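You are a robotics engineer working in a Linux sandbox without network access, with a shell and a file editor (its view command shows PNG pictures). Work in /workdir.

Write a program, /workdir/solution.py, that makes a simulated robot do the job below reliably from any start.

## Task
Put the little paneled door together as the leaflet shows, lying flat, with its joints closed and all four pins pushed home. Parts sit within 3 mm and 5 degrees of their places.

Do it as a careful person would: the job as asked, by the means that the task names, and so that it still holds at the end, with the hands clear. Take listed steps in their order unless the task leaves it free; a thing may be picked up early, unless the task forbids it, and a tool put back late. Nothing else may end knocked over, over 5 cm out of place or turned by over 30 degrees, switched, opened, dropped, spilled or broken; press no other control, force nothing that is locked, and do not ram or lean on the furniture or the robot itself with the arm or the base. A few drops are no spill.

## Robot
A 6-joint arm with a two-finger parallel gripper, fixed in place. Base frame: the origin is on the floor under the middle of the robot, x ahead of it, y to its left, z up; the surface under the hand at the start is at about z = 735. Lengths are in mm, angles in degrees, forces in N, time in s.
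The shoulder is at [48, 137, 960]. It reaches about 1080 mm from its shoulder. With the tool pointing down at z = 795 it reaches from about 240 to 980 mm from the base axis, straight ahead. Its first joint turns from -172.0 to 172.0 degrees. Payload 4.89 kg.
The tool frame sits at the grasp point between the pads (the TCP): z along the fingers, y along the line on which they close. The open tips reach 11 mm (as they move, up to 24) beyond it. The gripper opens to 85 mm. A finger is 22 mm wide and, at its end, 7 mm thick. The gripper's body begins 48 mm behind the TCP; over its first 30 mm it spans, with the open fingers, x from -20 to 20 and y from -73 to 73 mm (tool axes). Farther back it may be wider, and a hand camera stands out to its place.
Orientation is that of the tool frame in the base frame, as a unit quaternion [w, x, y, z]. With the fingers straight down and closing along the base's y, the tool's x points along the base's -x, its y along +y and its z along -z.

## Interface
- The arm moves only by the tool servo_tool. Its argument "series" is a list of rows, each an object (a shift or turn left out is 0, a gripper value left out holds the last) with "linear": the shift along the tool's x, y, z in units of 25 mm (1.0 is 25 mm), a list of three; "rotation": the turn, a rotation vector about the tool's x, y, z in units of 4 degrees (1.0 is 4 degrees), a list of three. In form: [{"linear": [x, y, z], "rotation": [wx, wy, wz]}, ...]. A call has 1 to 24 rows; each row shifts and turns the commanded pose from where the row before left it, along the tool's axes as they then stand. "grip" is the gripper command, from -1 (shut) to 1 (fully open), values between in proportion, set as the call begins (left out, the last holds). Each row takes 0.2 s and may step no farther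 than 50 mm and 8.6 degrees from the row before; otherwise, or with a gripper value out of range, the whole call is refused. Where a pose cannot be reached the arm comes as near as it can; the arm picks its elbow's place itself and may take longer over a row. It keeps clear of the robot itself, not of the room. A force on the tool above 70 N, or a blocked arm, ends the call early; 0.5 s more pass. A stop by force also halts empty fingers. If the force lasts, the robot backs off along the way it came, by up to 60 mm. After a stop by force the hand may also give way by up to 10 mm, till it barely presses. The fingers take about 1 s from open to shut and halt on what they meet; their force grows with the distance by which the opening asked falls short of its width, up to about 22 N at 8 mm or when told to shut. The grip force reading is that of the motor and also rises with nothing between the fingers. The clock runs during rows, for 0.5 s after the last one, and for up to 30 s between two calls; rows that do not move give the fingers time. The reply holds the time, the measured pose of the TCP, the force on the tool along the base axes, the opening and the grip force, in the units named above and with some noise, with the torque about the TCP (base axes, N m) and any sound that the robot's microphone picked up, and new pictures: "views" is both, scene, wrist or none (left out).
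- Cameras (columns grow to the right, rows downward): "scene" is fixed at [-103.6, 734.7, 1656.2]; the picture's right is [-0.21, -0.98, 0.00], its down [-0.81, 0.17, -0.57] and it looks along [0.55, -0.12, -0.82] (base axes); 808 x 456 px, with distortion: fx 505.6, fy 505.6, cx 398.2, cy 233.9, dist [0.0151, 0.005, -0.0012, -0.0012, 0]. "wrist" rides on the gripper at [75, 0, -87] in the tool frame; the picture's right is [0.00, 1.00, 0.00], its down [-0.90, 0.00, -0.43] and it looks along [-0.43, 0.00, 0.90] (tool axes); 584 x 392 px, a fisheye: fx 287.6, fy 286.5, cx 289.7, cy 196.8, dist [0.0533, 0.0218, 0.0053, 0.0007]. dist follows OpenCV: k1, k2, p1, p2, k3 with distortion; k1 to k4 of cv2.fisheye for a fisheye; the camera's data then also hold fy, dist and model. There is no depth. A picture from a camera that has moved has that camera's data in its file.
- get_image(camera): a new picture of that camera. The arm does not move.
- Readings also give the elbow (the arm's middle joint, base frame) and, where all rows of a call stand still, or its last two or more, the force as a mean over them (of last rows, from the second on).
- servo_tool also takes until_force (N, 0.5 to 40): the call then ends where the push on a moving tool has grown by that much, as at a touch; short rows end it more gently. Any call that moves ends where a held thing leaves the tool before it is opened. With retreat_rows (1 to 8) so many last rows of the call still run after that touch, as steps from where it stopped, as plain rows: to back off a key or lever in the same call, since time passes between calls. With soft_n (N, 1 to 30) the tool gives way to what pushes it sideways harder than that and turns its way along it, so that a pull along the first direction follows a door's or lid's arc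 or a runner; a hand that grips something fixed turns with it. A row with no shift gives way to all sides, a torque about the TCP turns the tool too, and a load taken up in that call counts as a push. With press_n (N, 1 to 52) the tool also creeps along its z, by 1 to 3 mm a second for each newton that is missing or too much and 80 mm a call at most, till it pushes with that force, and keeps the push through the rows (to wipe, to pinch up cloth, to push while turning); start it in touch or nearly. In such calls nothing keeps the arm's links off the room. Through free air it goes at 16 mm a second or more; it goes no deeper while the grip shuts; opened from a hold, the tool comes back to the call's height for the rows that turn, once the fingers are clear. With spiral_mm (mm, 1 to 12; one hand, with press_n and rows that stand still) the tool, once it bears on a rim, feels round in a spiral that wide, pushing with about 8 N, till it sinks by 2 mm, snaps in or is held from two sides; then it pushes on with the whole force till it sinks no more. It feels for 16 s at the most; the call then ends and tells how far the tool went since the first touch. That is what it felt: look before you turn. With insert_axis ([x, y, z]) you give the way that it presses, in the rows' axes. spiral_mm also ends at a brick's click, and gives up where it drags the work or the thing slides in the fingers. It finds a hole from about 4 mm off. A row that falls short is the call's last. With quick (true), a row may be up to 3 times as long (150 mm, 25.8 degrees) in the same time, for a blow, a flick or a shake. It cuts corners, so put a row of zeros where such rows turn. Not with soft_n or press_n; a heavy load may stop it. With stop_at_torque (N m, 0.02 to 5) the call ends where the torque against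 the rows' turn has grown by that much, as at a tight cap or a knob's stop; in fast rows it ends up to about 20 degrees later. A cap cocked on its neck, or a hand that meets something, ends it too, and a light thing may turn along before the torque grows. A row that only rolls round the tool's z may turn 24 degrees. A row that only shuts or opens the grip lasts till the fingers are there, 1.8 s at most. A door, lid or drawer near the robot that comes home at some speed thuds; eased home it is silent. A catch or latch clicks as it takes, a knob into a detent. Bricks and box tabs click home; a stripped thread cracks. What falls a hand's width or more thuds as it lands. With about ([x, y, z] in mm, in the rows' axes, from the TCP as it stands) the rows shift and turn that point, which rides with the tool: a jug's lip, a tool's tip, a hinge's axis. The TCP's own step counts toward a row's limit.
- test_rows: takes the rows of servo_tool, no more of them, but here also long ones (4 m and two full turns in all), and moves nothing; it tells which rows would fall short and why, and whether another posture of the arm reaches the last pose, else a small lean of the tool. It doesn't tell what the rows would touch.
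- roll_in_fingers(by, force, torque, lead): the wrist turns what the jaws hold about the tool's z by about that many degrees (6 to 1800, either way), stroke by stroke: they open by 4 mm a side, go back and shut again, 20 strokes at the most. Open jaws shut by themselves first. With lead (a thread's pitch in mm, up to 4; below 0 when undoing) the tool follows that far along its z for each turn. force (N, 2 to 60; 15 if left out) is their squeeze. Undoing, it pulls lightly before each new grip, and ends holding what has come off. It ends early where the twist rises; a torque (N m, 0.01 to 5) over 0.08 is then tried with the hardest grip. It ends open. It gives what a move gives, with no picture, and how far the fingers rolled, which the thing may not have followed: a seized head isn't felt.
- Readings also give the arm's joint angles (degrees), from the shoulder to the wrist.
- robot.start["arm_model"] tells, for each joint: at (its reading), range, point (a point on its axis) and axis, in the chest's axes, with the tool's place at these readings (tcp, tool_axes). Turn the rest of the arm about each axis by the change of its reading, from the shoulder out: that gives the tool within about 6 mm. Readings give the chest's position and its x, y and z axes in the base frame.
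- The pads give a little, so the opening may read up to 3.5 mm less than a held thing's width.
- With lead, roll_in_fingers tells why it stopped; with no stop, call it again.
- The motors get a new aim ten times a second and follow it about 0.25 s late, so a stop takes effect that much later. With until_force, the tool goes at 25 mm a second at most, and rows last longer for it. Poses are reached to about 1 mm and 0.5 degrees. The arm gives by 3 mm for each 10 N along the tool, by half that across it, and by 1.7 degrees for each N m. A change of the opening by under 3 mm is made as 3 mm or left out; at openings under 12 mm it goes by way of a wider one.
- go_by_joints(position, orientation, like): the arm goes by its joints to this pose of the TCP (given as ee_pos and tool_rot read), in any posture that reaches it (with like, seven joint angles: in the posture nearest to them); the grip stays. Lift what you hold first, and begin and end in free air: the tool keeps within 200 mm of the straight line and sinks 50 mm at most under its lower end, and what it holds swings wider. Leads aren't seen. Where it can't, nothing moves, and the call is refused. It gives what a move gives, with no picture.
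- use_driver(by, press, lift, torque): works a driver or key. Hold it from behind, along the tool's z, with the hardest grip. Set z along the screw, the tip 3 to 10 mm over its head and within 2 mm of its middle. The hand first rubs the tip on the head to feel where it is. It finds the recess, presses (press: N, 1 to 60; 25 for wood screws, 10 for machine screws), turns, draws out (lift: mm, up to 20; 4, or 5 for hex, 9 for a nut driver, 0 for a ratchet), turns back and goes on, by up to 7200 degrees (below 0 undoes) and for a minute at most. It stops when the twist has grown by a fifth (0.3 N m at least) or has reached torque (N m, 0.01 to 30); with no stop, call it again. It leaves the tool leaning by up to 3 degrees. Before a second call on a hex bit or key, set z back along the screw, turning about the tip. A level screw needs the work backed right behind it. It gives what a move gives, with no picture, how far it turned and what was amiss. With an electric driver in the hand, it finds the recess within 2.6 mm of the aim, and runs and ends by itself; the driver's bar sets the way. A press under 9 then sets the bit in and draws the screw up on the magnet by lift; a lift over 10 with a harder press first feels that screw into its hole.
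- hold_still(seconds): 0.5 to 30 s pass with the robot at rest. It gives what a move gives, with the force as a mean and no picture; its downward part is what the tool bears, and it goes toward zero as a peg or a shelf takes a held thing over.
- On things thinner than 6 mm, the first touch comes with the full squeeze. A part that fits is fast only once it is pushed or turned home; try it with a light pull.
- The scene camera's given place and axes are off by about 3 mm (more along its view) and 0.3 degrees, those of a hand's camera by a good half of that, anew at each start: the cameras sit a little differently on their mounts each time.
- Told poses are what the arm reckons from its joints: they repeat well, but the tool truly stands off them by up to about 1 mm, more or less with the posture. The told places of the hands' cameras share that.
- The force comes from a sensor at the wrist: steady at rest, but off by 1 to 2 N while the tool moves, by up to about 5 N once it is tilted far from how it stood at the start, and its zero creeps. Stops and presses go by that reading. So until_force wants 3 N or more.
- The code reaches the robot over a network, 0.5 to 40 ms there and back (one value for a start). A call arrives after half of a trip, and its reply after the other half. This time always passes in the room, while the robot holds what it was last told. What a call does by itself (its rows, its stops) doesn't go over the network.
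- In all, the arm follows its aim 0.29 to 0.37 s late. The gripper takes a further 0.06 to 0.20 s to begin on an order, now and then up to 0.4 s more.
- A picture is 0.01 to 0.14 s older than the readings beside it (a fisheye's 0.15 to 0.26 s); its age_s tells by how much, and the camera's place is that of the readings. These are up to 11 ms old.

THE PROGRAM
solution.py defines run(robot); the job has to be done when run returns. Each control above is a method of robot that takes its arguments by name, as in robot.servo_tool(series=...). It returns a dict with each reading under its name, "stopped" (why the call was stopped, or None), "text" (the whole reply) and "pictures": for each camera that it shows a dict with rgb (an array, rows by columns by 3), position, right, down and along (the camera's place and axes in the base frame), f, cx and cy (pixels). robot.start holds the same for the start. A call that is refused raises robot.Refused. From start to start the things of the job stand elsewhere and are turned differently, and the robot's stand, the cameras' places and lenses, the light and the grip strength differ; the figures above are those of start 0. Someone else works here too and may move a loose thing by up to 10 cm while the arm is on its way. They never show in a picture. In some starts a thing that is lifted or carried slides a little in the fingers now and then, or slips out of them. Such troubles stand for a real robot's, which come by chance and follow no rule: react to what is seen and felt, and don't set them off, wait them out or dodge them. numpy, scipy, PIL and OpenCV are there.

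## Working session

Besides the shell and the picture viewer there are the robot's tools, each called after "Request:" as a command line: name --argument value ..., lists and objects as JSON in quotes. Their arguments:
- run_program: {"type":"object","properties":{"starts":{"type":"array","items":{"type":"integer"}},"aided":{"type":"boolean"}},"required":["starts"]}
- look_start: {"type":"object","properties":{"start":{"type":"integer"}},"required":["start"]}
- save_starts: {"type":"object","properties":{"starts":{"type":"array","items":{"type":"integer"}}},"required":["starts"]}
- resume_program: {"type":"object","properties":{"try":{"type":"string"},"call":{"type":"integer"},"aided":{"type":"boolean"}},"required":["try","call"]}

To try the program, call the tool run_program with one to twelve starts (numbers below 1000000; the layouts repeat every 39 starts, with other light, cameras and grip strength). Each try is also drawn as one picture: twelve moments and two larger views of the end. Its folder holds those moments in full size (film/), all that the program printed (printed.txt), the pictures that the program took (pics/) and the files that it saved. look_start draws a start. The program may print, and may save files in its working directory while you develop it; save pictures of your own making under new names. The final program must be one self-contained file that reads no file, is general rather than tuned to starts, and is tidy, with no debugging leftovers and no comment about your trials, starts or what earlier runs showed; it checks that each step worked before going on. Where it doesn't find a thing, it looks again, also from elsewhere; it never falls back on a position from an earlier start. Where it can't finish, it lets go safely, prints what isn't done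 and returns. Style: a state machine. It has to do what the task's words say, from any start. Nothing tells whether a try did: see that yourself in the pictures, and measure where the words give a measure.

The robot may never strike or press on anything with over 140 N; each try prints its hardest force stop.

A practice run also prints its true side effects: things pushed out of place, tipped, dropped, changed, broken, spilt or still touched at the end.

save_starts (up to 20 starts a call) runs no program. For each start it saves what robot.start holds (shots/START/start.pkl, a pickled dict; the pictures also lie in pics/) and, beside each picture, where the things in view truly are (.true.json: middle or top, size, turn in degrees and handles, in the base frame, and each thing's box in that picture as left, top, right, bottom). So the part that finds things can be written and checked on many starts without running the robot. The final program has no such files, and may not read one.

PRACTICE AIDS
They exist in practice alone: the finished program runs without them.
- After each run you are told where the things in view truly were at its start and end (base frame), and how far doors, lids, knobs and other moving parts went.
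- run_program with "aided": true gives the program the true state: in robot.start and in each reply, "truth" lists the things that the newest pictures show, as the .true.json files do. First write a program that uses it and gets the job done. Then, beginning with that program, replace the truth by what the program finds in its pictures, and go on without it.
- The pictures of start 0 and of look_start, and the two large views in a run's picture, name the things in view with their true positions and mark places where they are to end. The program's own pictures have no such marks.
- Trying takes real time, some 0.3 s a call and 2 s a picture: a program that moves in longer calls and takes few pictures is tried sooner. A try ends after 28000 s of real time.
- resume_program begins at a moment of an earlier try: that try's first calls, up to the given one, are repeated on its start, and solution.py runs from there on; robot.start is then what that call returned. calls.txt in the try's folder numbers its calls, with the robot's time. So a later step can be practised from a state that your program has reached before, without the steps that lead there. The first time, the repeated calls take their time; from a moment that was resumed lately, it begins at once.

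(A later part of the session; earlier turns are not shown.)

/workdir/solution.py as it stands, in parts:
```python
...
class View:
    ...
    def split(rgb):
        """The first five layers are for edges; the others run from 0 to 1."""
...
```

Request:
run_program --starts '[75,76,77,78,79,80,81,82,83,84,85,86]'

```text
start 75: the program ran to its end; ended at 600 s after 302 calls; force stops 0; side effects: none; picture: runs/044_start75/film.png
truly, at the start (base frame, mm): knob stile middle [380.0, 413.0, 756.0], turned 116.0 degrees; drilled end rail middle [431.0, 697.0, 746.0], turned -67.0 degrees; drilled end rail middle [728.0, 313.0, 746.0], turned 33.0 degrees; double-grooved rail middle [589.0, 364.0, 746.0], turned -39.0 degrees; raised panel middle [281.0, 750.0, 746.0], turned 139.0 degrees; raised panel middle [528.0, 455.0, 746.0], turned 72.0 degrees; walnut pin middle [176.0, 653.0, 751.0], turned 20.0 degrees; walnut pin middle [485.0, 872.0, 751.0], turned -2.0 degrees; walnut pin middle [450.0, 573.0, 751.0], turned -159.0 degrees; walnut pin middle [223.0, 661.0, 751.0], turned -96.0 degrees; pin holder middle [268.0, 604.0, 750.0], turned -51.0 degrees
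truly, at the end (base frame, mm): knob stile middle [478.0, 494.0, 756.0], turned 128.0 degrees; drilled end rail middle [472.0, 605.0, 746.0], turned -51.0 degrees; drilled end rail middle [584.0, 464.0, 746.0], turned 129.0 degrees; double-grooved rail middle [528.0, 535.0, 746.0], turned -51.0 degrees; raised panel middle [501.0, 571.0, 746.0], turned 129.0 degrees; raised panel middle [557.0, 501.0, 746.0], turned 128.0 degrees; walnut pin middle [538.0, 427.0, 753.0], turned -16.0 degrees; walnut pin middle [631.0, 501.0, 753.0], turned -8.0 degrees; walnut pin middle [520.0, 643.0, 753.0], turned -157.0 degrees; walnut pin middle [426.0, 567.0, 753.0], turned -149.0 degrees; hinge stile middle [579.0, 575.0, 746.0], turned -51.0 degrees; pin holder middle [268.0, 604.0, 750.0], turned -51.0 degrees; leaflet middle [715.0, 722.0, 868.0], turned -53.0 degrees
truly, parts that move: brown mailer right inner wall turns from 90 (shut) to 0 (open) degrees: -0 at the start, -0 to -0 on the way, -0 at the end; brown mailer right wall top turns from 90 (shut) to 0 (open) degrees: -0 at the start, -0 to -0 on the way, -0 at the end; brown mailer right lid wing turns from 90 (shut) to 0 (open) degrees: 0 at the start, 0 to 0 on the way, 0 at the end; brown mailer right outer wall turns from 90 (shut) to 0 (open) degrees: -0 at the start, -0 to -0 on the way, -0 at the end; brown mailer right front ear turns from 90 (shut) to 0 (open) degrees: -0 at the start, -0 to -0 on the way, -0 at the end
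The door is put together.

start 76: the program ran to its end; ended at 738 s after 356 calls; force stops 0; side effects: none; picture: runs/044_start76/film.png
truly, at the start (base frame, mm): knob stile middle [396.0, 444.0, 756.0], turned -48.0 degrees; drilled end rail middle [444.0, 566.0, 746.0], turned 26.0 degrees; drilled end rail middle [730.0, 357.0, 746.0], turned -56.0 degrees; double-grooved rail middle [587.0, 430.0, 746.0], turned -113.0 degrees; raised panel middle [458.0, 722.0, 746.0], turned -156.0 degrees; raised panel middle [561.0, 255.0, 746.0], turned -137.0 degrees; walnut pin middle [240.0, 480.0, 742.0], turned -155.0 degrees; walnut pin middle [139.0, 664.0, 751.0], turned -118.0 degrees; walnut pin middle [287.0, 701.0, 751.0], turned 118.0 degrees; walnut pin middle [491.0, 317.0, 751.0], turned 124.0 degrees; pin holder middle [254.0, 600.0, 750.0], turned -56.0 degrees; hinge stile middle [578.0, 576.0, 746.0], turned -51.0 degrees
truly, at the end (base frame, mm): knob stile middle [477.0, 495.0, 756.0], turned 129.0 degrees; drilled end rail middle [472.0, 606.0, 746.0], turned -51.0 degrees; drilled end rail middle [584.0, 465.0, 746.0], turned 129.0 degrees; double-grooved rail middle [528.0, 536.0, 746.0], turned -51.0 degrees; raised panel middle [500.0, 571.0, 746.0], turned 129.0 degrees; raised panel middle [556.0, 501.0, 746.0], turned -51.0 degrees; walnut pin middle [425.0, 569.0, 753.0], turned -153.0 degrees; walnut pin middle [537.0, 428.0, 753.0], turned -153.0 degrees; walnut pin middle [518.0, 644.0, 753.0], turned 96.0 degrees; walnut pin middle [630.0, 503.0, 753.0], turned 147.0 degrees; hinge stile middle [578.0, 576.0, 746.0], turned -51.0 degrees; pin holder middle [254.0, 600.0, 750.0], turned -56.0 degrees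; leaflet middle [702.0, 749.0, 868.0], turned -51.0 degrees
truly, parts that move: brown mailer right inner wall turns from 90 (shut) to 0 (open) degrees: -0 at the start, -0 to -0 on the way, -0 at the end; brown mailer right front ear turns from 90 (shut) to 0 (open) degrees: -0 at the start, -0 to -0 on the way, -0 at the end; brown mailer right outer wall turns from 90 (shut) to 0 (open) degrees: -0 at the start, -0 to -0 on the way, -0 at the end; brown mailer right wall top turns from 90 (shut) to 0 (open) degrees: -0 at the start, -0 to -0 on the way, -0 at the end
While fitting the three rails: a move ended early (stopped in row 4: the held thing left the tool; the commanded pose is now the measured one).
While sliding in the two panels: a move ended early (stopped in row 4: the held thing left the tool; the commanded pose is now the measured one).
The door is put together.

start 77: the program ran to its end; ended at 610 s after 301 calls; force stops 0; side effects: none; picture: runs/044_start77/film.png
truly, at the start (base frame, mm): knob stile middle [434.0, 287.0, 756.0], turned -39.0 degrees; drilled end rail middle [310.0, 604.0, 746.0], turned 46.0 degrees; drilled end rail middle [620.0, 273.0, 746.0], turned 170.0 degrees; double-grooved rail middle [585.0, 420.0, 746.0], turned -48.0 degrees; raised panel middle [299.0, 727.0, 746.0], turned 34.0 degrees; raised panel middle [431.0, 442.0, 746.0], turned 8.0 degrees; walnut pin middle [391.0, 611.0, 751.0], turned 75.0 degrees; walnut pin middle [267.0, 544.0, 751.0], turned 112.0 degrees; walnut pin middle [197.0, 740.0, 751.0], turned 44.0 degrees; walnut pin middle [169.0, 708.0, 751.0], turned -49.0 degrees; turned spacer middle [617.0, 116.0, 755.0], turned -51.0 degrees; large drill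 bushing middle [702.0, 159.0, 757.0], turned -51.0 degrees; turned spacer middle [650.0, 50.0, 755.0], turned -51.0 degrees; medium drill bushing middle [723.0, 203.0, 757.0], turned -51.0 degrees; small drill bushing middle [728.0, 126.0, 757.0], turned -51.0 degrees; bushing holder middle [732.0, 156.0, 748.0], turned -51.0 degrees
truly, at the end (base frame, mm): knob stile middle [407.0, 494.0, 756.0], turned 129.0 degrees; drilled end rail middle [401.0, 605.0, 746.0], turned -51.0 degrees; drilled end rail middle [514.0, 465.0, 746.0], turned 129.0 degrees; double-grooved rail middle [457.0, 535.0, 746.0], turned -51.0 degrees; raised panel middle [430.0, 571.0, 746.0], turned -51.0 degrees; raised panel middle [486.0, 501.0, 746.0], turned -51.0 degrees; walnut pin middle [354.0, 567.0, 753.0], turned 77.0 degrees; walnut pin middle [560.0, 502.0, 753.0], turned 91.0 degrees; walnut pin middle [448.0, 643.0, 753.0], turned 7.0 degrees; walnut pin middle [467.0, 427.0, 753.0], turned -86.0 degrees; hinge stile middle [508.0, 576.0, 746.0], turned -51.0 degrees; pin holder middle [198.0, 604.0, 750.0], turned -51.0 degrees; leaflet middle [652.0, 646.0, 868.0], turned -47.0 degrees
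truly, parts that move: brown mailer right inner wall turns from 90 (shut) to 0 (open) degrees: -0 at the start, -0 to -0 on the way, -0 at the end; brown mailer right wall top turns from 90 (shut) to 0 (open) degrees: -0 at the start, -0 to -0 on the way, -0 at the end; brown mailer right back ear turns from 90 (shut) to 0 (open) degrees: 0 at the start, 0 to 0 on the way, 0 at the end; brown mailer right outer wall turns from 90 (shut) to 0 (open) degrees: -0 at the start, -0 to -0 on the way, -0 at the end; brown mailer right lid wing turns from 90 (shut) to 0 (open) degrees: 0 at the start, 0 to 0 on the way, 0 at the end
The door is put together.

start 78: the program ran to its end; ended at 610 s after 309 calls; force stops 0; side effects: none; picture: runs/044_start78/film.png
truly, at the start (base frame, mm): knob stile middle [492.0, 579.0, 756.0], turned -138.0 degrees; drilled end rail middle [394.0, 835.0, 746.0], turned -43.0 degrees; drilled end rail middle [728.0, 526.0, 746.0], turned -10.0 degrees; double-grooved rail middle [612.0, 589.0, 746.0], turned -58.0 degrees; raised panel middle [284.0, 953.0, 746.0], turned 62.0 degrees; raised panel middle [552.0, 393.0, 746.0], turned 16.0 degrees; walnut pin middle [425.0, 610.0, 751.0], turned -23.0 degrees; walnut pin middle [241.0, 665.0, 751.0], turned 123.0 degrees; walnut pin middle [347.0, 642.0, 751.0], turned 156.0 degrees; walnut pin middle [323.0, 615.0, 751.0], turned -24.0 degrees; turned spacer middle [652.0, 293.0, 755.0], turned -51.0 degrees; turned spacer middle [686.0, 227.0, 755.0], turned -51.0 degrees; large drill bushing middle [737.0, 336.0, 757.0], turned -51.0 degrees
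truly, at the end (base frame, mm): knob stile middle [442.0, 671.0, 756.0], turned 129.0 degrees; drilled end rail middle [436.0, 782.0, 746.0], turned -52.0 degrees; drilled end rail middle [549.0, 641.0, 746.0], turned 129.0 degrees; double-grooved rail middle [493.0, 712.0, 746.0], turned -51.0 degrees; raised panel middle [466.0, 748.0, 746.0], turned -51.0 degrees; raised panel middle [522.0, 677.0, 746.0], turned -51.0 degrees; walnut pin middle [484.0, 819.0, 753.0], turned -39.0 degrees; walnut pin middle [502.0, 604.0, 753.0], turned 103.0 degrees; walnut pin middle [596.0, 678.0, 753.0], turned 135.0 degrees; walnut pin middle [389.0, 744.0, 753.0], turned -48.0 degrees; hinge stile middle [544.0, 752.0, 746.0], turned -51.0 degrees; pin holder middle [233.0, 780.0, 750.0], turned -52.0 degrees; leaflet middle [660.0, 885.0, 868.0], turned -50.0 degrees
truly, parts that move: brown mailer right inner wall turns from 90 (shut) to 0 (open) degrees: -0 at the start, -0 to -0 on the way, -0 at the end; brown mailer right back ear turns from 90 (shut) to 0 (open) degrees: 0 at the start, 0 to 0 on the way, 0 at the end; brown mailer right wall top turns from 90 (shut) to 0 (open) degrees: -0 at the start, -0 to -0 on the way, -0 at the end; brown mailer right outer wall turns from 90 (shut) to 0 (open) degrees: -0 at the start, -0 to -0 on the way, -0 at the end
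The door is put together.

start 79: the program ran to its end; ended at 692 s after 340 calls; force stops 0; side effects: none; picture: runs/044_start79/film.png
truly, at the start (base frame, mm): knob stile middle [377.0, 450.0, 756.0], turned 124.0 degrees; drilled end rail middle [407.0, 552.0, 746.0], turned 50.0 degrees; drilled end rail middle [753.0, 318.0, 746.0], turned 1.0 degrees; double-grooved rail middle [602.0, 390.0, 746.0], turned -178.0 degrees; raised panel middle [250.0, 765.0, 746.0], turned 72.0 degrees; raised panel middle [541.0, 218.0, 746.0], turned -11.0 degrees; walnut pin middle [307.0, 689.0, 751.0], turned 135.0 degrees; walnut pin middle [407.0, 834.0, 751.0], turned -43.0 degrees; walnut pin middle [176.0, 687.0, 751.0], turned 45.0 degrees; walnut pin middle [480.0, 445.0, 751.0], turned -87.0 degrees
truly, at the end (base frame, mm): knob stile middle [477.0, 494.0, 756.0], turned 128.0 degrees; drilled end rail middle [472.0, 606.0, 746.0], turned -52.0 degrees; drilled end rail middle [584.0, 465.0, 746.0], turned 129.0 degrees; double-grooved rail middle [528.0, 535.0, 746.0], turned 129.0 degrees; raised panel middle [501.0, 570.0, 746.0], turned 129.0 degrees; raised panel middle [557.0, 500.0, 746.0], turned -52.0 degrees; walnut pin middle [631.0, 502.0, 753.0], turned 114.0 degrees; walnut pin middle [519.0, 643.0, 753.0], turned -64.0 degrees; walnut pin middle [537.0, 426.0, 753.0], turned 8.0 degrees; walnut pin middle [425.0, 568.0, 753.0], turned -69.0 degrees; hinge stile middle [579.0, 576.0, 746.0], turned -52.0 degrees; pin holder middle [268.0, 604.0, 750.0], turned -51.0 degrees; leaflet middle [699.0, 730.0, 868.0], turned -50.0 degrees
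truly, parts that move: brown mailer right inner wall turns from 90 (shut) to 0 (open) degrees: -0 at the start, -0 to -0 on the way, -0 at the end; brown mailer right wall top turns from 90 (shut) to 0 (open) degrees: -0 at the start, -0 to -0 on the way, -0 at the end; brown mailer right front ear turns from 90 (shut) to 0 (open) degrees: -0 at the start, -0 to -0 on the way, -0 at the end; brown mailer right outer wall turns from 90 (shut) to 0 (open) degrees: -0 at the start, -0 to -0 on the way, -0 at the end; brown mailer right back ear turns from 90 (shut) to 0 (open) degrees: 0 at the start, 0 to 0 on the way, 0 at the end; brown mailer right lid wing turns from 90 (shut) to 0 (open) degrees: 0 at the start, 0 to 0 on the way, 0 at the end
While fitting the three rails: the fingers meet something on their way down.
While sliding in the two panels: a move ended early (stopped in row 8: the held thing left the tool; the commanded pose is now the measured one).
The door is put together.

start 80: the program ran to its end; ended at 875 s after 415 calls; force stops 0; side effects: none; picture: runs/044_start80/film.png
truly, at the start (base frame, mm): knob stile middle [420.0, 489.0, 756.0], turned -134.0 degrees; drilled end rail middle [426.0, 669.0, 746.0], turned 124.0 degrees; drilled end rail middle [749.0, 278.0, 746.0], turned 124.0 degrees; double-grooved rail middle [666.0, 418.0, 746.0], turned -61.0 degrees; raised panel middle [355.0, 830.0, 746.0], turned 50.0 degrees; raised panel middle [495.0, 324.0, 746.0], turned 44.0 degrees; walnut pin middle [364.0, 525.0, 751.0], turned -73.0 degrees; walnut pin middle [543.0, 470.0, 751.0], turned 33.0 degrees; walnut pin middle [283.0, 485.0, 751.0], turned 132.0 degrees; walnut pin middle [280.0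, 786.0, 751.0], turned 65.0 degrees; turned spacer middle [688.0, 116.0, 755.0], turned -51.0 degrees; turned spacer middle [721.0, 51.0, 755.0], turned -51.0 degrees; large drill bushing middle [772.0, 159.0, 757.0], turned -51.0 degrees; small drill bushing middle [799.0, 126.0, 757.0], turned -51.0 degrees; bushing holder middle [803.0, 157.0, 748.0], turned -51.0 degrees; medium drill bushing middle [794.0, 203.0, 757.0], turned -51.0 degrees
truly, at the end (base frame, mm): knob stile middle [476.0, 496.0, 756.0], turned 129.0 degrees; drilled end rail middle [471.0, 606.0, 746.0], turned -52.0 degrees; drilled end rail middle [583.0, 466.0, 746.0], turned 128.0 degrees; double-grooved rail middle [527.0, 536.0, 746.0], turned -52.0 degrees; raised panel middle [501.0, 571.0, 746.0], turned -51.0 degrees; raised panel middle [556.0, 502.0, 746.0], turned 129.0 degrees; walnut pin middle [424.0, 569.0, 753.0], turned 93.0 degrees; walnut pin middle [519.0, 644.0, 753.0], turned 53.0 degrees; walnut pin middle [631.0, 503.0, 753.0], turned 146.0 degrees; walnut pin middle [537.0, 429.0, 753.0], turned 44.0 degrees; hinge stile middle [578.0, 577.0, 746.0], turned -51.0 degrees; pin holder middle [268.0, 604.0, 750.0], turned -51.0 degrees; leaflet middle [692.0, 728.0, 868.0], turned -57.0 degrees
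truly, parts that move: brown mailer right inner wall turns from 90 (shut) to 0 (open) degrees: -0 at the start, -0 to -0 on the way, -0 at the end; brown mailer right wall top turns from 90 (shut) to 0 (open) degrees: -0 at the start, -0 to -0 on the way, -0 at the end; brown mailer right front ear turns from 90 (shut) to 0 (open) degrees: -0 at the start, -0 to -0 on the way, -0 at the end; brown mailer right back ear turns from 90 (shut) to 0 (open) degrees: 0 at the start, 0 to 0 on the way, 0 at the end
While fitting the three rails: the knob stile is not where it was.
While fitting the three rails: a move ended early (stopped in row 4: the held thing left the tool; the commanded pose is now the measured one).
While pinning the hinge side: a move ended early (stopped in row 12: the held thing left the tool; the commanded pose is now the measured one).
While pinning the knob side: a move ended early (stopped in row 19: the held thing left the tool; the commanded pose is now the measured one).
The door is put together.

start 81: the program ran to its end; ended at 667 s after 342 calls; force stops 0; side effects: none; picture: runs/044_start81/film.png
truly, at the start (base frame, mm): knob stile middle [325.0, 470.0, 756.0], turned 122.0 degrees; drilled end rail middle [297.0, 696.0, 746.0], turned -141.0 degrees; drilled end rail middle [658.0, 411.0, 746.0], turned 133.0 degrees; double-grooved rail middle [585.0, 467.0, 746.0], turned 159.0 degrees; raised panel middle [204.0, 839.0, 746.0], turned -152.0 degrees; raised panel middle [449.0, 536.0, 746.0], turned 130.0 degrees; walnut pin middle [347.0, 762.0, 751.0], turned 27.0 degrees; walnut pin middle [257.0, 638.0, 751.0], turned 42.0 degrees; walnut pin middle [39.0, 753.0, 751.0], turned -151.0 degrees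; walnut pin middle [63.0, 778.0, 751.0], turned 86.0 degrees; turned spacer middle [582.0, 222.0, 755.0], turned -51.0 degrees; turned spacer middle [615.0, 157.0, 755.0], turned -51.0 degrees; large drill bushing middle [666.0, 265.0, 757.0], turned -51.0 degrees; small drill bushing middle [693.0, 232.0, 757.0], turned -51.0 degrees; medium drill bushing middle [688.0, 309.0, 757.0], turned -51.0 degrees; bushing holder middle [697.0, 263.0, 748.0], turned -51.0 degrees
truly, at the end (base frame, mm): knob stile middle [371.0, 600.0, 756.0], turned 129.0 degrees; drilled end rail middle [478.0, 570.0, 746.0], turned 129.0 degrees; drilled end rail middle [366.0, 711.0, 746.0], turned -51.0 degrees; double-grooved rail middle [422.0, 641.0, 746.0], turned 129.0 degrees; raised panel middle [395.0, 675.0, 746.0], turned 129.0 degrees; raised panel middle [450.0, 607.0, 746.0], turned 129.0 degrees; walnut pin middle [413.0, 749.0, 753.0], turned 0.0 degrees; walnut pin middle [525.0, 608.0, 753.0], turned 13.0 degrees; walnut pin middle [431.0, 533.0, 753.0], turned 172.0 degrees; walnut pin middle [319.0, 674.0, 753.0], turned 50.0 degrees; hinge stile middle [473.0, 682.0, 746.0], turned -51.0 degrees; pin holder middle [162.0, 710.0, 750.0], turned -52.0 degrees; leaflet middle [557.0, 848.0, 868.0], turned -53.0 degrees
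truly, parts that move: brown mailer right inner wall turns from 90 (shut) to 0 (open) degrees: -0 at the start, -0 to -0 on the way, -0 at the end; brown mailer right wall top turns from 90 (shut) to 0 (open) degrees: -0 at the start, -0 to -0 on the way, -0 at the end; brown mailer right front ear turns from 90 (shut) to 0 (open) degrees: -0 at the start, -0 to -0 on the way, -0 at the end; brown mailer right lid wing turns from 90 (shut) to 0 (open) degrees: 0 at the start, 0 to 0 on the way, 0 at the end; brown mailer right back ear turns from 90 (shut) to 0 (open) degrees: 0 at the start, 0 to 0 on the way, 0 at the end; brown mailer right outer wall turns from 90 (shut) to 0 (open) degrees: -0 at the start, -0 to -0 on the way, -0 at the end
While fitting the three rails: the fingers do not get hold of the middle rail.
The door is put together.

start 82: the program ran to its end; ended at 800 s after 388 calls; force stops 0; side effects: none; picture: runs/044_start82/film.png
truly, at the start (base frame, mm): knob stile middle [381.0, 398.0, 756.0], turned -37.0 degrees; drilled end rail middle [421.0, 604.0, 746.0], turned 31.0 degrees; drilled end rail middle [733.0, 326.0, 746.0], turned 132.0 degrees; double-grooved rail middle [673.0, 360.0, 746.0], turned -51.0 degrees; raised panel middle [216.0, 639.0, 746.0], turned -63.0 degrees; raised panel middle [535.0, 236.0, 746.0], turned 24.0 degrees; walnut pin middle [505.0, 719.0, 751.0], turned -9.0 degrees; walnut pin middle [567.0, 467.0, 751.0], turned 131.0 degrees; walnut pin middle [629.0, 428.0, 751.0], turned -119.0 degrees; walnut pin middle [543.0, 446.0, 751.0], turned -46.0 degrees; hinge stile middle [613.0, 540.0, 746.0], turned -51.0 degrees; pin holder middle [303.0, 568.0, 750.0], turned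 -51.0 degrees
truly, at the end (base frame, mm): knob stile middle [512.0, 460.0, 756.0], turned 128.0 degrees; drilled end rail middle [506.0, 571.0, 746.0], turned -52.0 degrees; drilled end rail middle [619.0, 431.0, 746.0], turned 128.0 degrees; double-grooved rail middle [562.0, 501.0, 746.0], turned -52.0 degrees; raised panel middle [534.0, 537.0, 746.0], turned -51.0 degrees; raised panel middle [590.0, 466.0, 746.0], turned 129.0 degrees; walnut pin middle [665.0, 468.0, 753.0], turned -16.0 degrees; walnut pin middle [460.0, 534.0, 753.0], turned 134.0 degrees; walnut pin middle [571.0, 393.0, 753.0], turned -102.0 degrees; walnut pin middle [553.0, 609.0, 753.0], turned -30.0 degrees; hinge stile middle [613.0, 542.0, 746.0], turned -52.0 degrees; pin holder middle [304.0, 569.0, 750.0], turned -51.0 degrees; leaflet middle [706.0, 743.0, 868.0], turned -53.0 degrees
truly, parts that move: brown mailer right inner wall turns from 90 (shut) to 0 (open) degrees: -0 at the start, -0 to -0 on the way, -0 at the end; brown mailer right wall top turns from 90 (shut) to 0 (open) degrees: -0 at the start, -0 to -0 on the way, -0 at the end; brown mailer right front ear turns from 90 (shut) to 0 (open) degrees: -0 at the start, -0 to -0 on the way, -0 at the end; brown mailer right lid wing turns from 90 (shut) to 0 (open) degrees: 0 at the start, 0 to 0 on the way, 0 at the end; brown mailer right back ear turns from 90 (shut) to 0 (open) degrees: 0 at the start, 0 to 0 on the way, 0 at the end
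While sliding in the two panels: the panel is not where it was.
The door is put together.

start 83: the program ran to its end; ended at 679 s after 336 calls; force stops 0; side effects: none; picture: runs/044_start83/film.png
truly, at the start (base frame, mm): knob stile middle [246.0, 524.0, 756.0], turned -67.0 degrees; drilled end rail middle [278.0, 783.0, 746.0], turned 160.0 degrees; drilled end rail middle [554.0, 406.0, 746.0], turned 130.0 degrees; double-grooved rail middle [415.0, 550.0, 746.0], turned -140.0 degrees; raised panel middle [209.0, 916.0, 746.0], turned 95.0 degrees; raised panel middle [415.0, 412.0, 746.0], turned -175.0 degrees; walnut pin middle [325.0, 672.0, 751.0], turned -112.0 degrees; walnut pin middle [84.0, 757.0, 751.0], turned 11.0 degrees; walnut pin middle [280.0, 671.0, 751.0], turned 147.0 degrees; walnut pin middle [111.0, 811.0, 751.0], turned 32.0 degrees; pin holder middle [126.0, 675.0, 750.0], turned -51.0 degrees; turned spacer middle [546.0, 187.0, 755.0], turned -51.0 degrees; hinge stile middle [436.0, 646.0, 746.0], turned -51.0 degrees
truly, at the end (base frame, mm): knob stile middle [336.0, 565.0, 756.0], turned 129.0 degrees; drilled end rail middle [330.0, 676.0, 746.0], turned -51.0 degrees; drilled end rail middle [443.0, 536.0, 746.0], turned 129.0 degrees; double-grooved rail middle [387.0, 606.0, 746.0], turned 129.0 degrees; raised panel middle [359.0, 641.0, 746.0], turned 129.0 degrees; raised panel middle [416.0, 571.0, 746.0], turned 129.0 degrees; walnut pin middle [490.0, 573.0, 753.0], turned -123.0 degrees; walnut pin middle [284.0, 639.0, 753.0], turned -25.0 degrees; walnut pin middle [377.0, 714.0, 753.0], turned 117.0 degrees; walnut pin middle [396.0, 498.0, 753.0], turned -4.0 degrees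; hinge stile middle [437.0, 647.0, 746.0], turned -51.0 degrees; pin holder middle [127.0, 674.0, 750.0], turned -52.0 degrees; leaflet middle [547.0, 794.0, 868.0], turned -46.0 degrees
truly, parts that move: brown mailer right inner wall turns from 90 (shut) to 0 (open) degrees: -0 at the start, -0 to -0 on the way, -0 at the end; brown mailer right wall top turns from 90 (shut) to 0 (open) degrees: -0 at the start, -0 to -0 on the way, -0 at the end; brown mailer right back ear turns from 90 (shut) to 0 (open) degrees: 0 at the start, 0 to 0 on the way, 0 at the end; brown mailer right lid wing turns from 90 (shut) to 0 (open) degrees: 0 at the start, 0 to 0 on the way, 0 at the end; brown mailer right outer wall turns from 90 (shut) to 0 (open) degrees: -0 at the start, -0 to -0 on the way, -0 at the end
While fitting the knob stile: a move ended early (stopped in row 12: the held thing left the tool; the commanded pose is now the measured one).
The door is put together.

start 84: the program ran to its end; ended at 618 s after 316 calls; force stops 0; side effects: none; picture: runs/044_start84/film.png
truly, at the start (base frame, mm): knob stile middle [635.0, -185.0, 756.0], turned 120.0 degrees; drilled end rail middle [604.0, 125.0, 746.0], turned -32.0 degrees; drilled end rail middle [811.0, -324.0, 746.0], turned 168.0 degrees; double-grooved rail middle [953.0, -155.0, 746.0], turned 32.0 degrees; raised panel middle [694.0, 278.0, 746.0], turned -95.0 degrees; raised panel middle [763.0, -111.0, 746.0], turned 145.0 degrees; walnut pin middle [527.0, 261.0, 751.0], turned 86.0 degrees; walnut pin middle [427.0, 135.0, 751.0], turned 94.0 degrees; walnut pin middle [690.0, 106.0, 751.0], turned -130.0 degrees; walnut pin middle [609.0, -24.0, 751.0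], turned -39.0 degrees
truly, at the end (base frame, mm): knob stile middle [688.0, -70.0, 756.0], turned 129.0 degrees; drilled end rail middle [683.0, 41.0, 746.0], turned -52.0 degrees; drilled end rail middle [795.0, -99.0, 746.0], turned 128.0 degrees; double-grooved rail middle [739.0, -29.0, 746.0], turned 128.0 degrees; raised panel middle [768.0, -63.0, 746.0], turned -52.0 degrees; raised panel middle [712.0, 6.0, 746.0], turned 128.0 degrees; walnut pin middle [730.0, 79.0, 753.0], turned 110.0 degrees; walnut pin middle [748.0, -137.0, 753.0], turned 132.0 degrees; walnut pin middle [636.0, 4.0, 753.0], turned -85.0 degrees; walnut pin middle [842.0, -62.0, 753.0], turned 5.0 degrees; hinge stile middle [790.0, 11.0, 746.0], turned -51.0 degrees; pin holder middle [480.0, 39.0, 750.0], turned -51.0 degrees; leaflet middle [952.0, 97.0, 868.0], turned -53.0 degrees
truly, parts that move: brown mailer right inner wall turns from 90 (shut) to 0 (open) degrees: -0 at the start, -0 to -0 on the way, -0 at the end; brown mailer right wall top turns from 90 (shut) to 0 (open) degrees: -0 at the start, -0 to -0 on the way, -0 at the end; brown mailer right back ear turns from 90 (shut) to 0 (open) degrees: 0 at the start, 0 to 0 on the way, 0 at the end; brown mailer right lid wing turns from 90 (shut) to 0 (open) degrees: 0 at the start, 0 to 0 on the way, 0 at the end; brown mailer right outer wall turns from 90 (shut) to 0 (open) degrees: -0 at the start, -0 to -0 on the way, -0 at the end
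The door is put together.

start 85: the program ran to its end; ended at 600 s after 304 calls; force stops 0; side effects: none; picture: runs/044_start85/film.png
truly, at the start (base frame, mm): knob stile middle [455.0, 510.0, 756.0], turned -140.0 degrees; drilled end rail middle [461.0, 692.0, 746.0], turned -45.0 degrees; drilled end rail middle [784.0, 319.0, 746.0], turned -113.0 degrees; double-grooved rail middle [569.0, 434.0, 746.0], turned -101.0 degrees; raised panel middle [363.0, 750.0, 746.0], turned 28.0 degrees; raised panel middle [675.0, 252.0, 746.0], turned -140.0 degrees; walnut pin middle [467.0, 762.0, 751.0], turned 133.0 degrees; walnut pin middle [406.0, 558.0, 751.0], turned 114.0 degrees; walnut pin middle [463.0, 331.0, 751.0], turned -27.0 degrees; walnut pin middle [284.0, 566.0, 751.0], turned -39.0 degrees; turned spacer middle [759.0, 116.0, 755.0], turned -51.0 degrees
truly, at the end (base frame, mm): knob stile middle [549.0, 494.0, 756.0], turned 129.0 degrees; drilled end rail middle [543.0, 605.0, 746.0], turned -51.0 degrees; drilled end rail middle [655.0, 464.0, 746.0], turned 128.0 degrees; double-grooved rail middle [599.0, 534.0, 746.0], turned -52.0 degrees; raised panel middle [572.0, 570.0, 746.0], turned -51.0 degrees; raised panel middle [628.0, 499.0, 746.0], turned -51.0 degrees; walnut pin middle [590.0, 643.0, 753.0], turned 111.0 degrees; walnut pin middle [496.0, 567.0, 753.0], turned 108.0 degrees; walnut pin middle [702.0, 501.0, 753.0], turned 4.0 degrees; walnut pin middle [608.0, 426.0, 753.0], turned -60.0 degrees; hinge stile middle [650.0, 575.0, 746.0], turned -51.0 degrees; pin holder middle [339.0, 604.0, 750.0], turned -51.0 degrees; leaflet middle [749.0, 702.0, 868.0], turned -45.0 degrees
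truly, parts that move: brown mailer right inner wall turns from 90 (shut) to 0 (open) degrees: -0 at the start, -0 to -0 on the way, -0 at the end; brown mailer right wall top turns from 90 (shut) to 0 (open) degrees: -0 at the start, -0 to -0 on the way, -0 at the end; brown mailer right outer wall turns from 90 (shut) to 0 (open) degrees: -0 at the start, -0 to -0 on the way, -0 at the end
While pinning the hinge side: a move ended early (stopped in row 9: the held thing left the tool; the commanded pose is now the measured one).
The door is put together.

start 86: the program ran to its end; ended at 595 s after 292 calls; force stops 0; side effects: none; picture: runs/044_start86/film.png
truly, at the start (base frame, mm): knob stile middle [492.0, 506.0, 756.0], turned -128.0 degrees; drilled end rail middle [334.0, 843.0, 746.0], turned 59.0 degrees; drilled end rail middle [614.0, 311.0, 746.0], turned -51.0 degrees; double-grooved rail middle [636.0, 470.0, 746.0], turned -57.0 degrees; raised panel middle [385.0, 684.0, 746.0], turned -72.0 degrees; raised panel middle [509.0, 375.0, 746.0], turned -24.0 degrees; walnut pin middle [292.0, 630.0, 751.0], turned 44.0 degrees; walnut pin middle [388.0, 964.0, 751.0], turned -71.0 degrees; walnut pin middle [239.0, 786.0, 751.0], turned -151.0 degrees; walnut pin middle [198.0, 615.0, 751.0], turned -77.0 degrees; turned spacer middle [653.0, 222.0, 755.0], turned -51.0 degrees; turned spacer middle [686.0, 157.0, 755.0], turned -51.0 degrees; large drill bushing middle [737.0, 265.0, 757.0], turned -51.0 degrees; small drill bushing middle [763.0, 232.0, 757.0], turned -51.0 degrees; medium drill bushing middle [758.0, 309.0, 757.0], turned -51.0 degrees; bushing holder middle [767.0, 263.0, 748.0], turned -51.0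 degrees
truly, at the end (base frame, mm): knob stile middle [442.0, 600.0, 756.0], turned 128.0 degrees; drilled end rail middle [437.0, 712.0, 746.0], turned -51.0 degrees; drilled end rail middle [549.0, 571.0, 746.0], turned 129.0 degrees; double-grooved rail middle [493.0, 641.0, 746.0], turned -51.0 degrees; raised panel middle [521.0, 606.0, 746.0], turned -51.0 degrees; raised panel middle [464.0, 677.0, 746.0], turned -51.0 degrees; walnut pin middle [595.0, 608.0, 753.0], turned 23.0 degrees; walnut pin middle [483.0, 749.0, 753.0], turned -92.0 degrees; walnut pin middle [390.0, 674.0, 753.0], turned 173.0 degrees; walnut pin middle [501.0, 533.0, 753.0], turned -98.0 degrees; hinge stile middle [543.0, 682.0, 746.0], turned -52.0 degrees; pin holder middle [233.0, 710.0, 750.0], turned -51.0 degrees; leaflet middle [639.0, 817.0, 868.0], turned -47.0 degrees
truly, parts that move: brown mailer right inner wall turns from 90 (shut) to 0 (open) degrees: -0 at the start, -0 to -0 on the way, -0 at the end; brown mailer right wall top turns from 90 (shut) to 0 (open) degrees: -0 at the start, -0 to -0 on the way, -0 at the end; brown mailer right outer wall turns from 90 (shut) to 0 (open) degrees: -0 at the start, -0 to -0 on the way, -0 at the end; brown mailer right lid wing turns from 90 (shut) to 0 (open) degrees: 0 at the start, 0 to 0 on the way, 0 at the end
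The door is put together.
```

```bash
cd /workdir; cat > /tmp/chk.py <<'E'
import numpy as np
# hinge, knob, 2 end rails, middle rail, 2 panels, 4 pins
D={75:"579 575 478 494 472 605 584 464 528 535 501 571 557 501 538 427 631 501 520 643 426 567",
76:"578 576 477 495 472 606 584 465 528 536 500 571 556 501 425 569 537 428 518 644 630 503",
77:"508 576 407 494 401 605 514 465 457 535 430 571 486 501 354 567 560 502 448 643 467 427",
78:"544 752 442 671 436 782 549 641 493 712 466 748 522 677 484 819 502 604 596 678 389 744",
79:"579 576 477 494 472 606 584 465 528 535 501 570 557 500 631 502 519 643 537 426 425 568",
80:"578 577 476 496 471 606 583 466 527 536 501 571 556 502 424 569 519 644 631 503 537 429",
81:"473 682 371 600 478 570 366 711 422 641 395 675 450 607 413 749 525 608 431 533 319 674",
82:"613 542 512 460 506 571 619 431 562 501 534 537 590 466 665 468 460 534 571 393 553 609",
83:"437 647 336 565 330 676 443 536 387 606 359 641 416 571 490 573 284 639 377 714 396 498",
84:"790 11 688 -70 683 41 795 -99 739 -29 768 -63 712 6 730 79 748 -137 636 4 842 -62",
85:"650 575 549 494 543 605 655 464 599 534 572 570 628 499 590 643 496 567 702 501 608 426",
86:"543 682 442 600 437 712 549 571 493 641 521 606 464 677 595 608 483 749 390 674 501 533"}
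W=[[(0,-130)]]+[[(90,-65),(-90,-65)]]*2+[[(0,-65)]]+[[(45,-65),(-45,-65)]]*2+[[(90,-5),(-90,-5),(90,-125),(-90,-125)]]*4
a=np.radians(-51.4);A=np.array([[np.cos(a),-np.sin(a)],[np.sin(a),np.cos(a)]])
for s,t in D.items():
    P=np.array(t.split(),float).reshape(-1,2);L=(P[1:]-P[0])@A
    print(s,'worst %.1f mm'%max(min(np.hypot(*(p-w)) for w in ws) for p,ws in zip(L,W)))
E
python3 /tmp/chk.py; cat runs/044_*/printed.txt | sed 's/.*: //; s/ (stopped.*left the tool.*/ SLIP/' | sort | uniq -c; grep -c "left the tool" runs/044_*/printed.txt; md5sum solution.py runs/044_start80/solution.py
```

```text
75 worst 1.9 mm
76 worst 1.1 mm
77 worst 1.4 mm
78 worst 1.6 mm
79 worst 1.7 mm
80 worst 2.0 mm
81 worst 1.8 mm
82 worst 1.1 mm
83 worst 1.7 mm
84 worst 1.9 mm
85 worst 1.0 mm
86 worst 1.1 mm
     12 The door is put together.
      1 the fingers do not get hold of the middle rail.
      1 the fingers meet something on their way down.
      8 the held thing left the tool; the commanded pose is now the measured one).
      1 the knob stile is not where it was.
      1 the panel is not where it was.
runs/044_start75/printed.txt:0
runs/044_start76/printed.txt:2
runs/044_start77/printed.txt:0
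runs/044_start78/printed.txt:0
runs/044_start79/printed.txt:1
runs/044_start80/printed.txt:3
runs/044_start81/printed.txt:0
runs/044_start82/printed.txt:0
runs/044_start83/printed.txt:1
runs/044_start84/printed.txt:0
runs/044_start85/printed.txt:1
runs/044_start86/printed.txt:0
0e1972eb22b0a13f7bc2e518c206708f  solution.py
0e1972eb22b0a13f7bc2e518c206708f  runs/044_start80/solution.py
```

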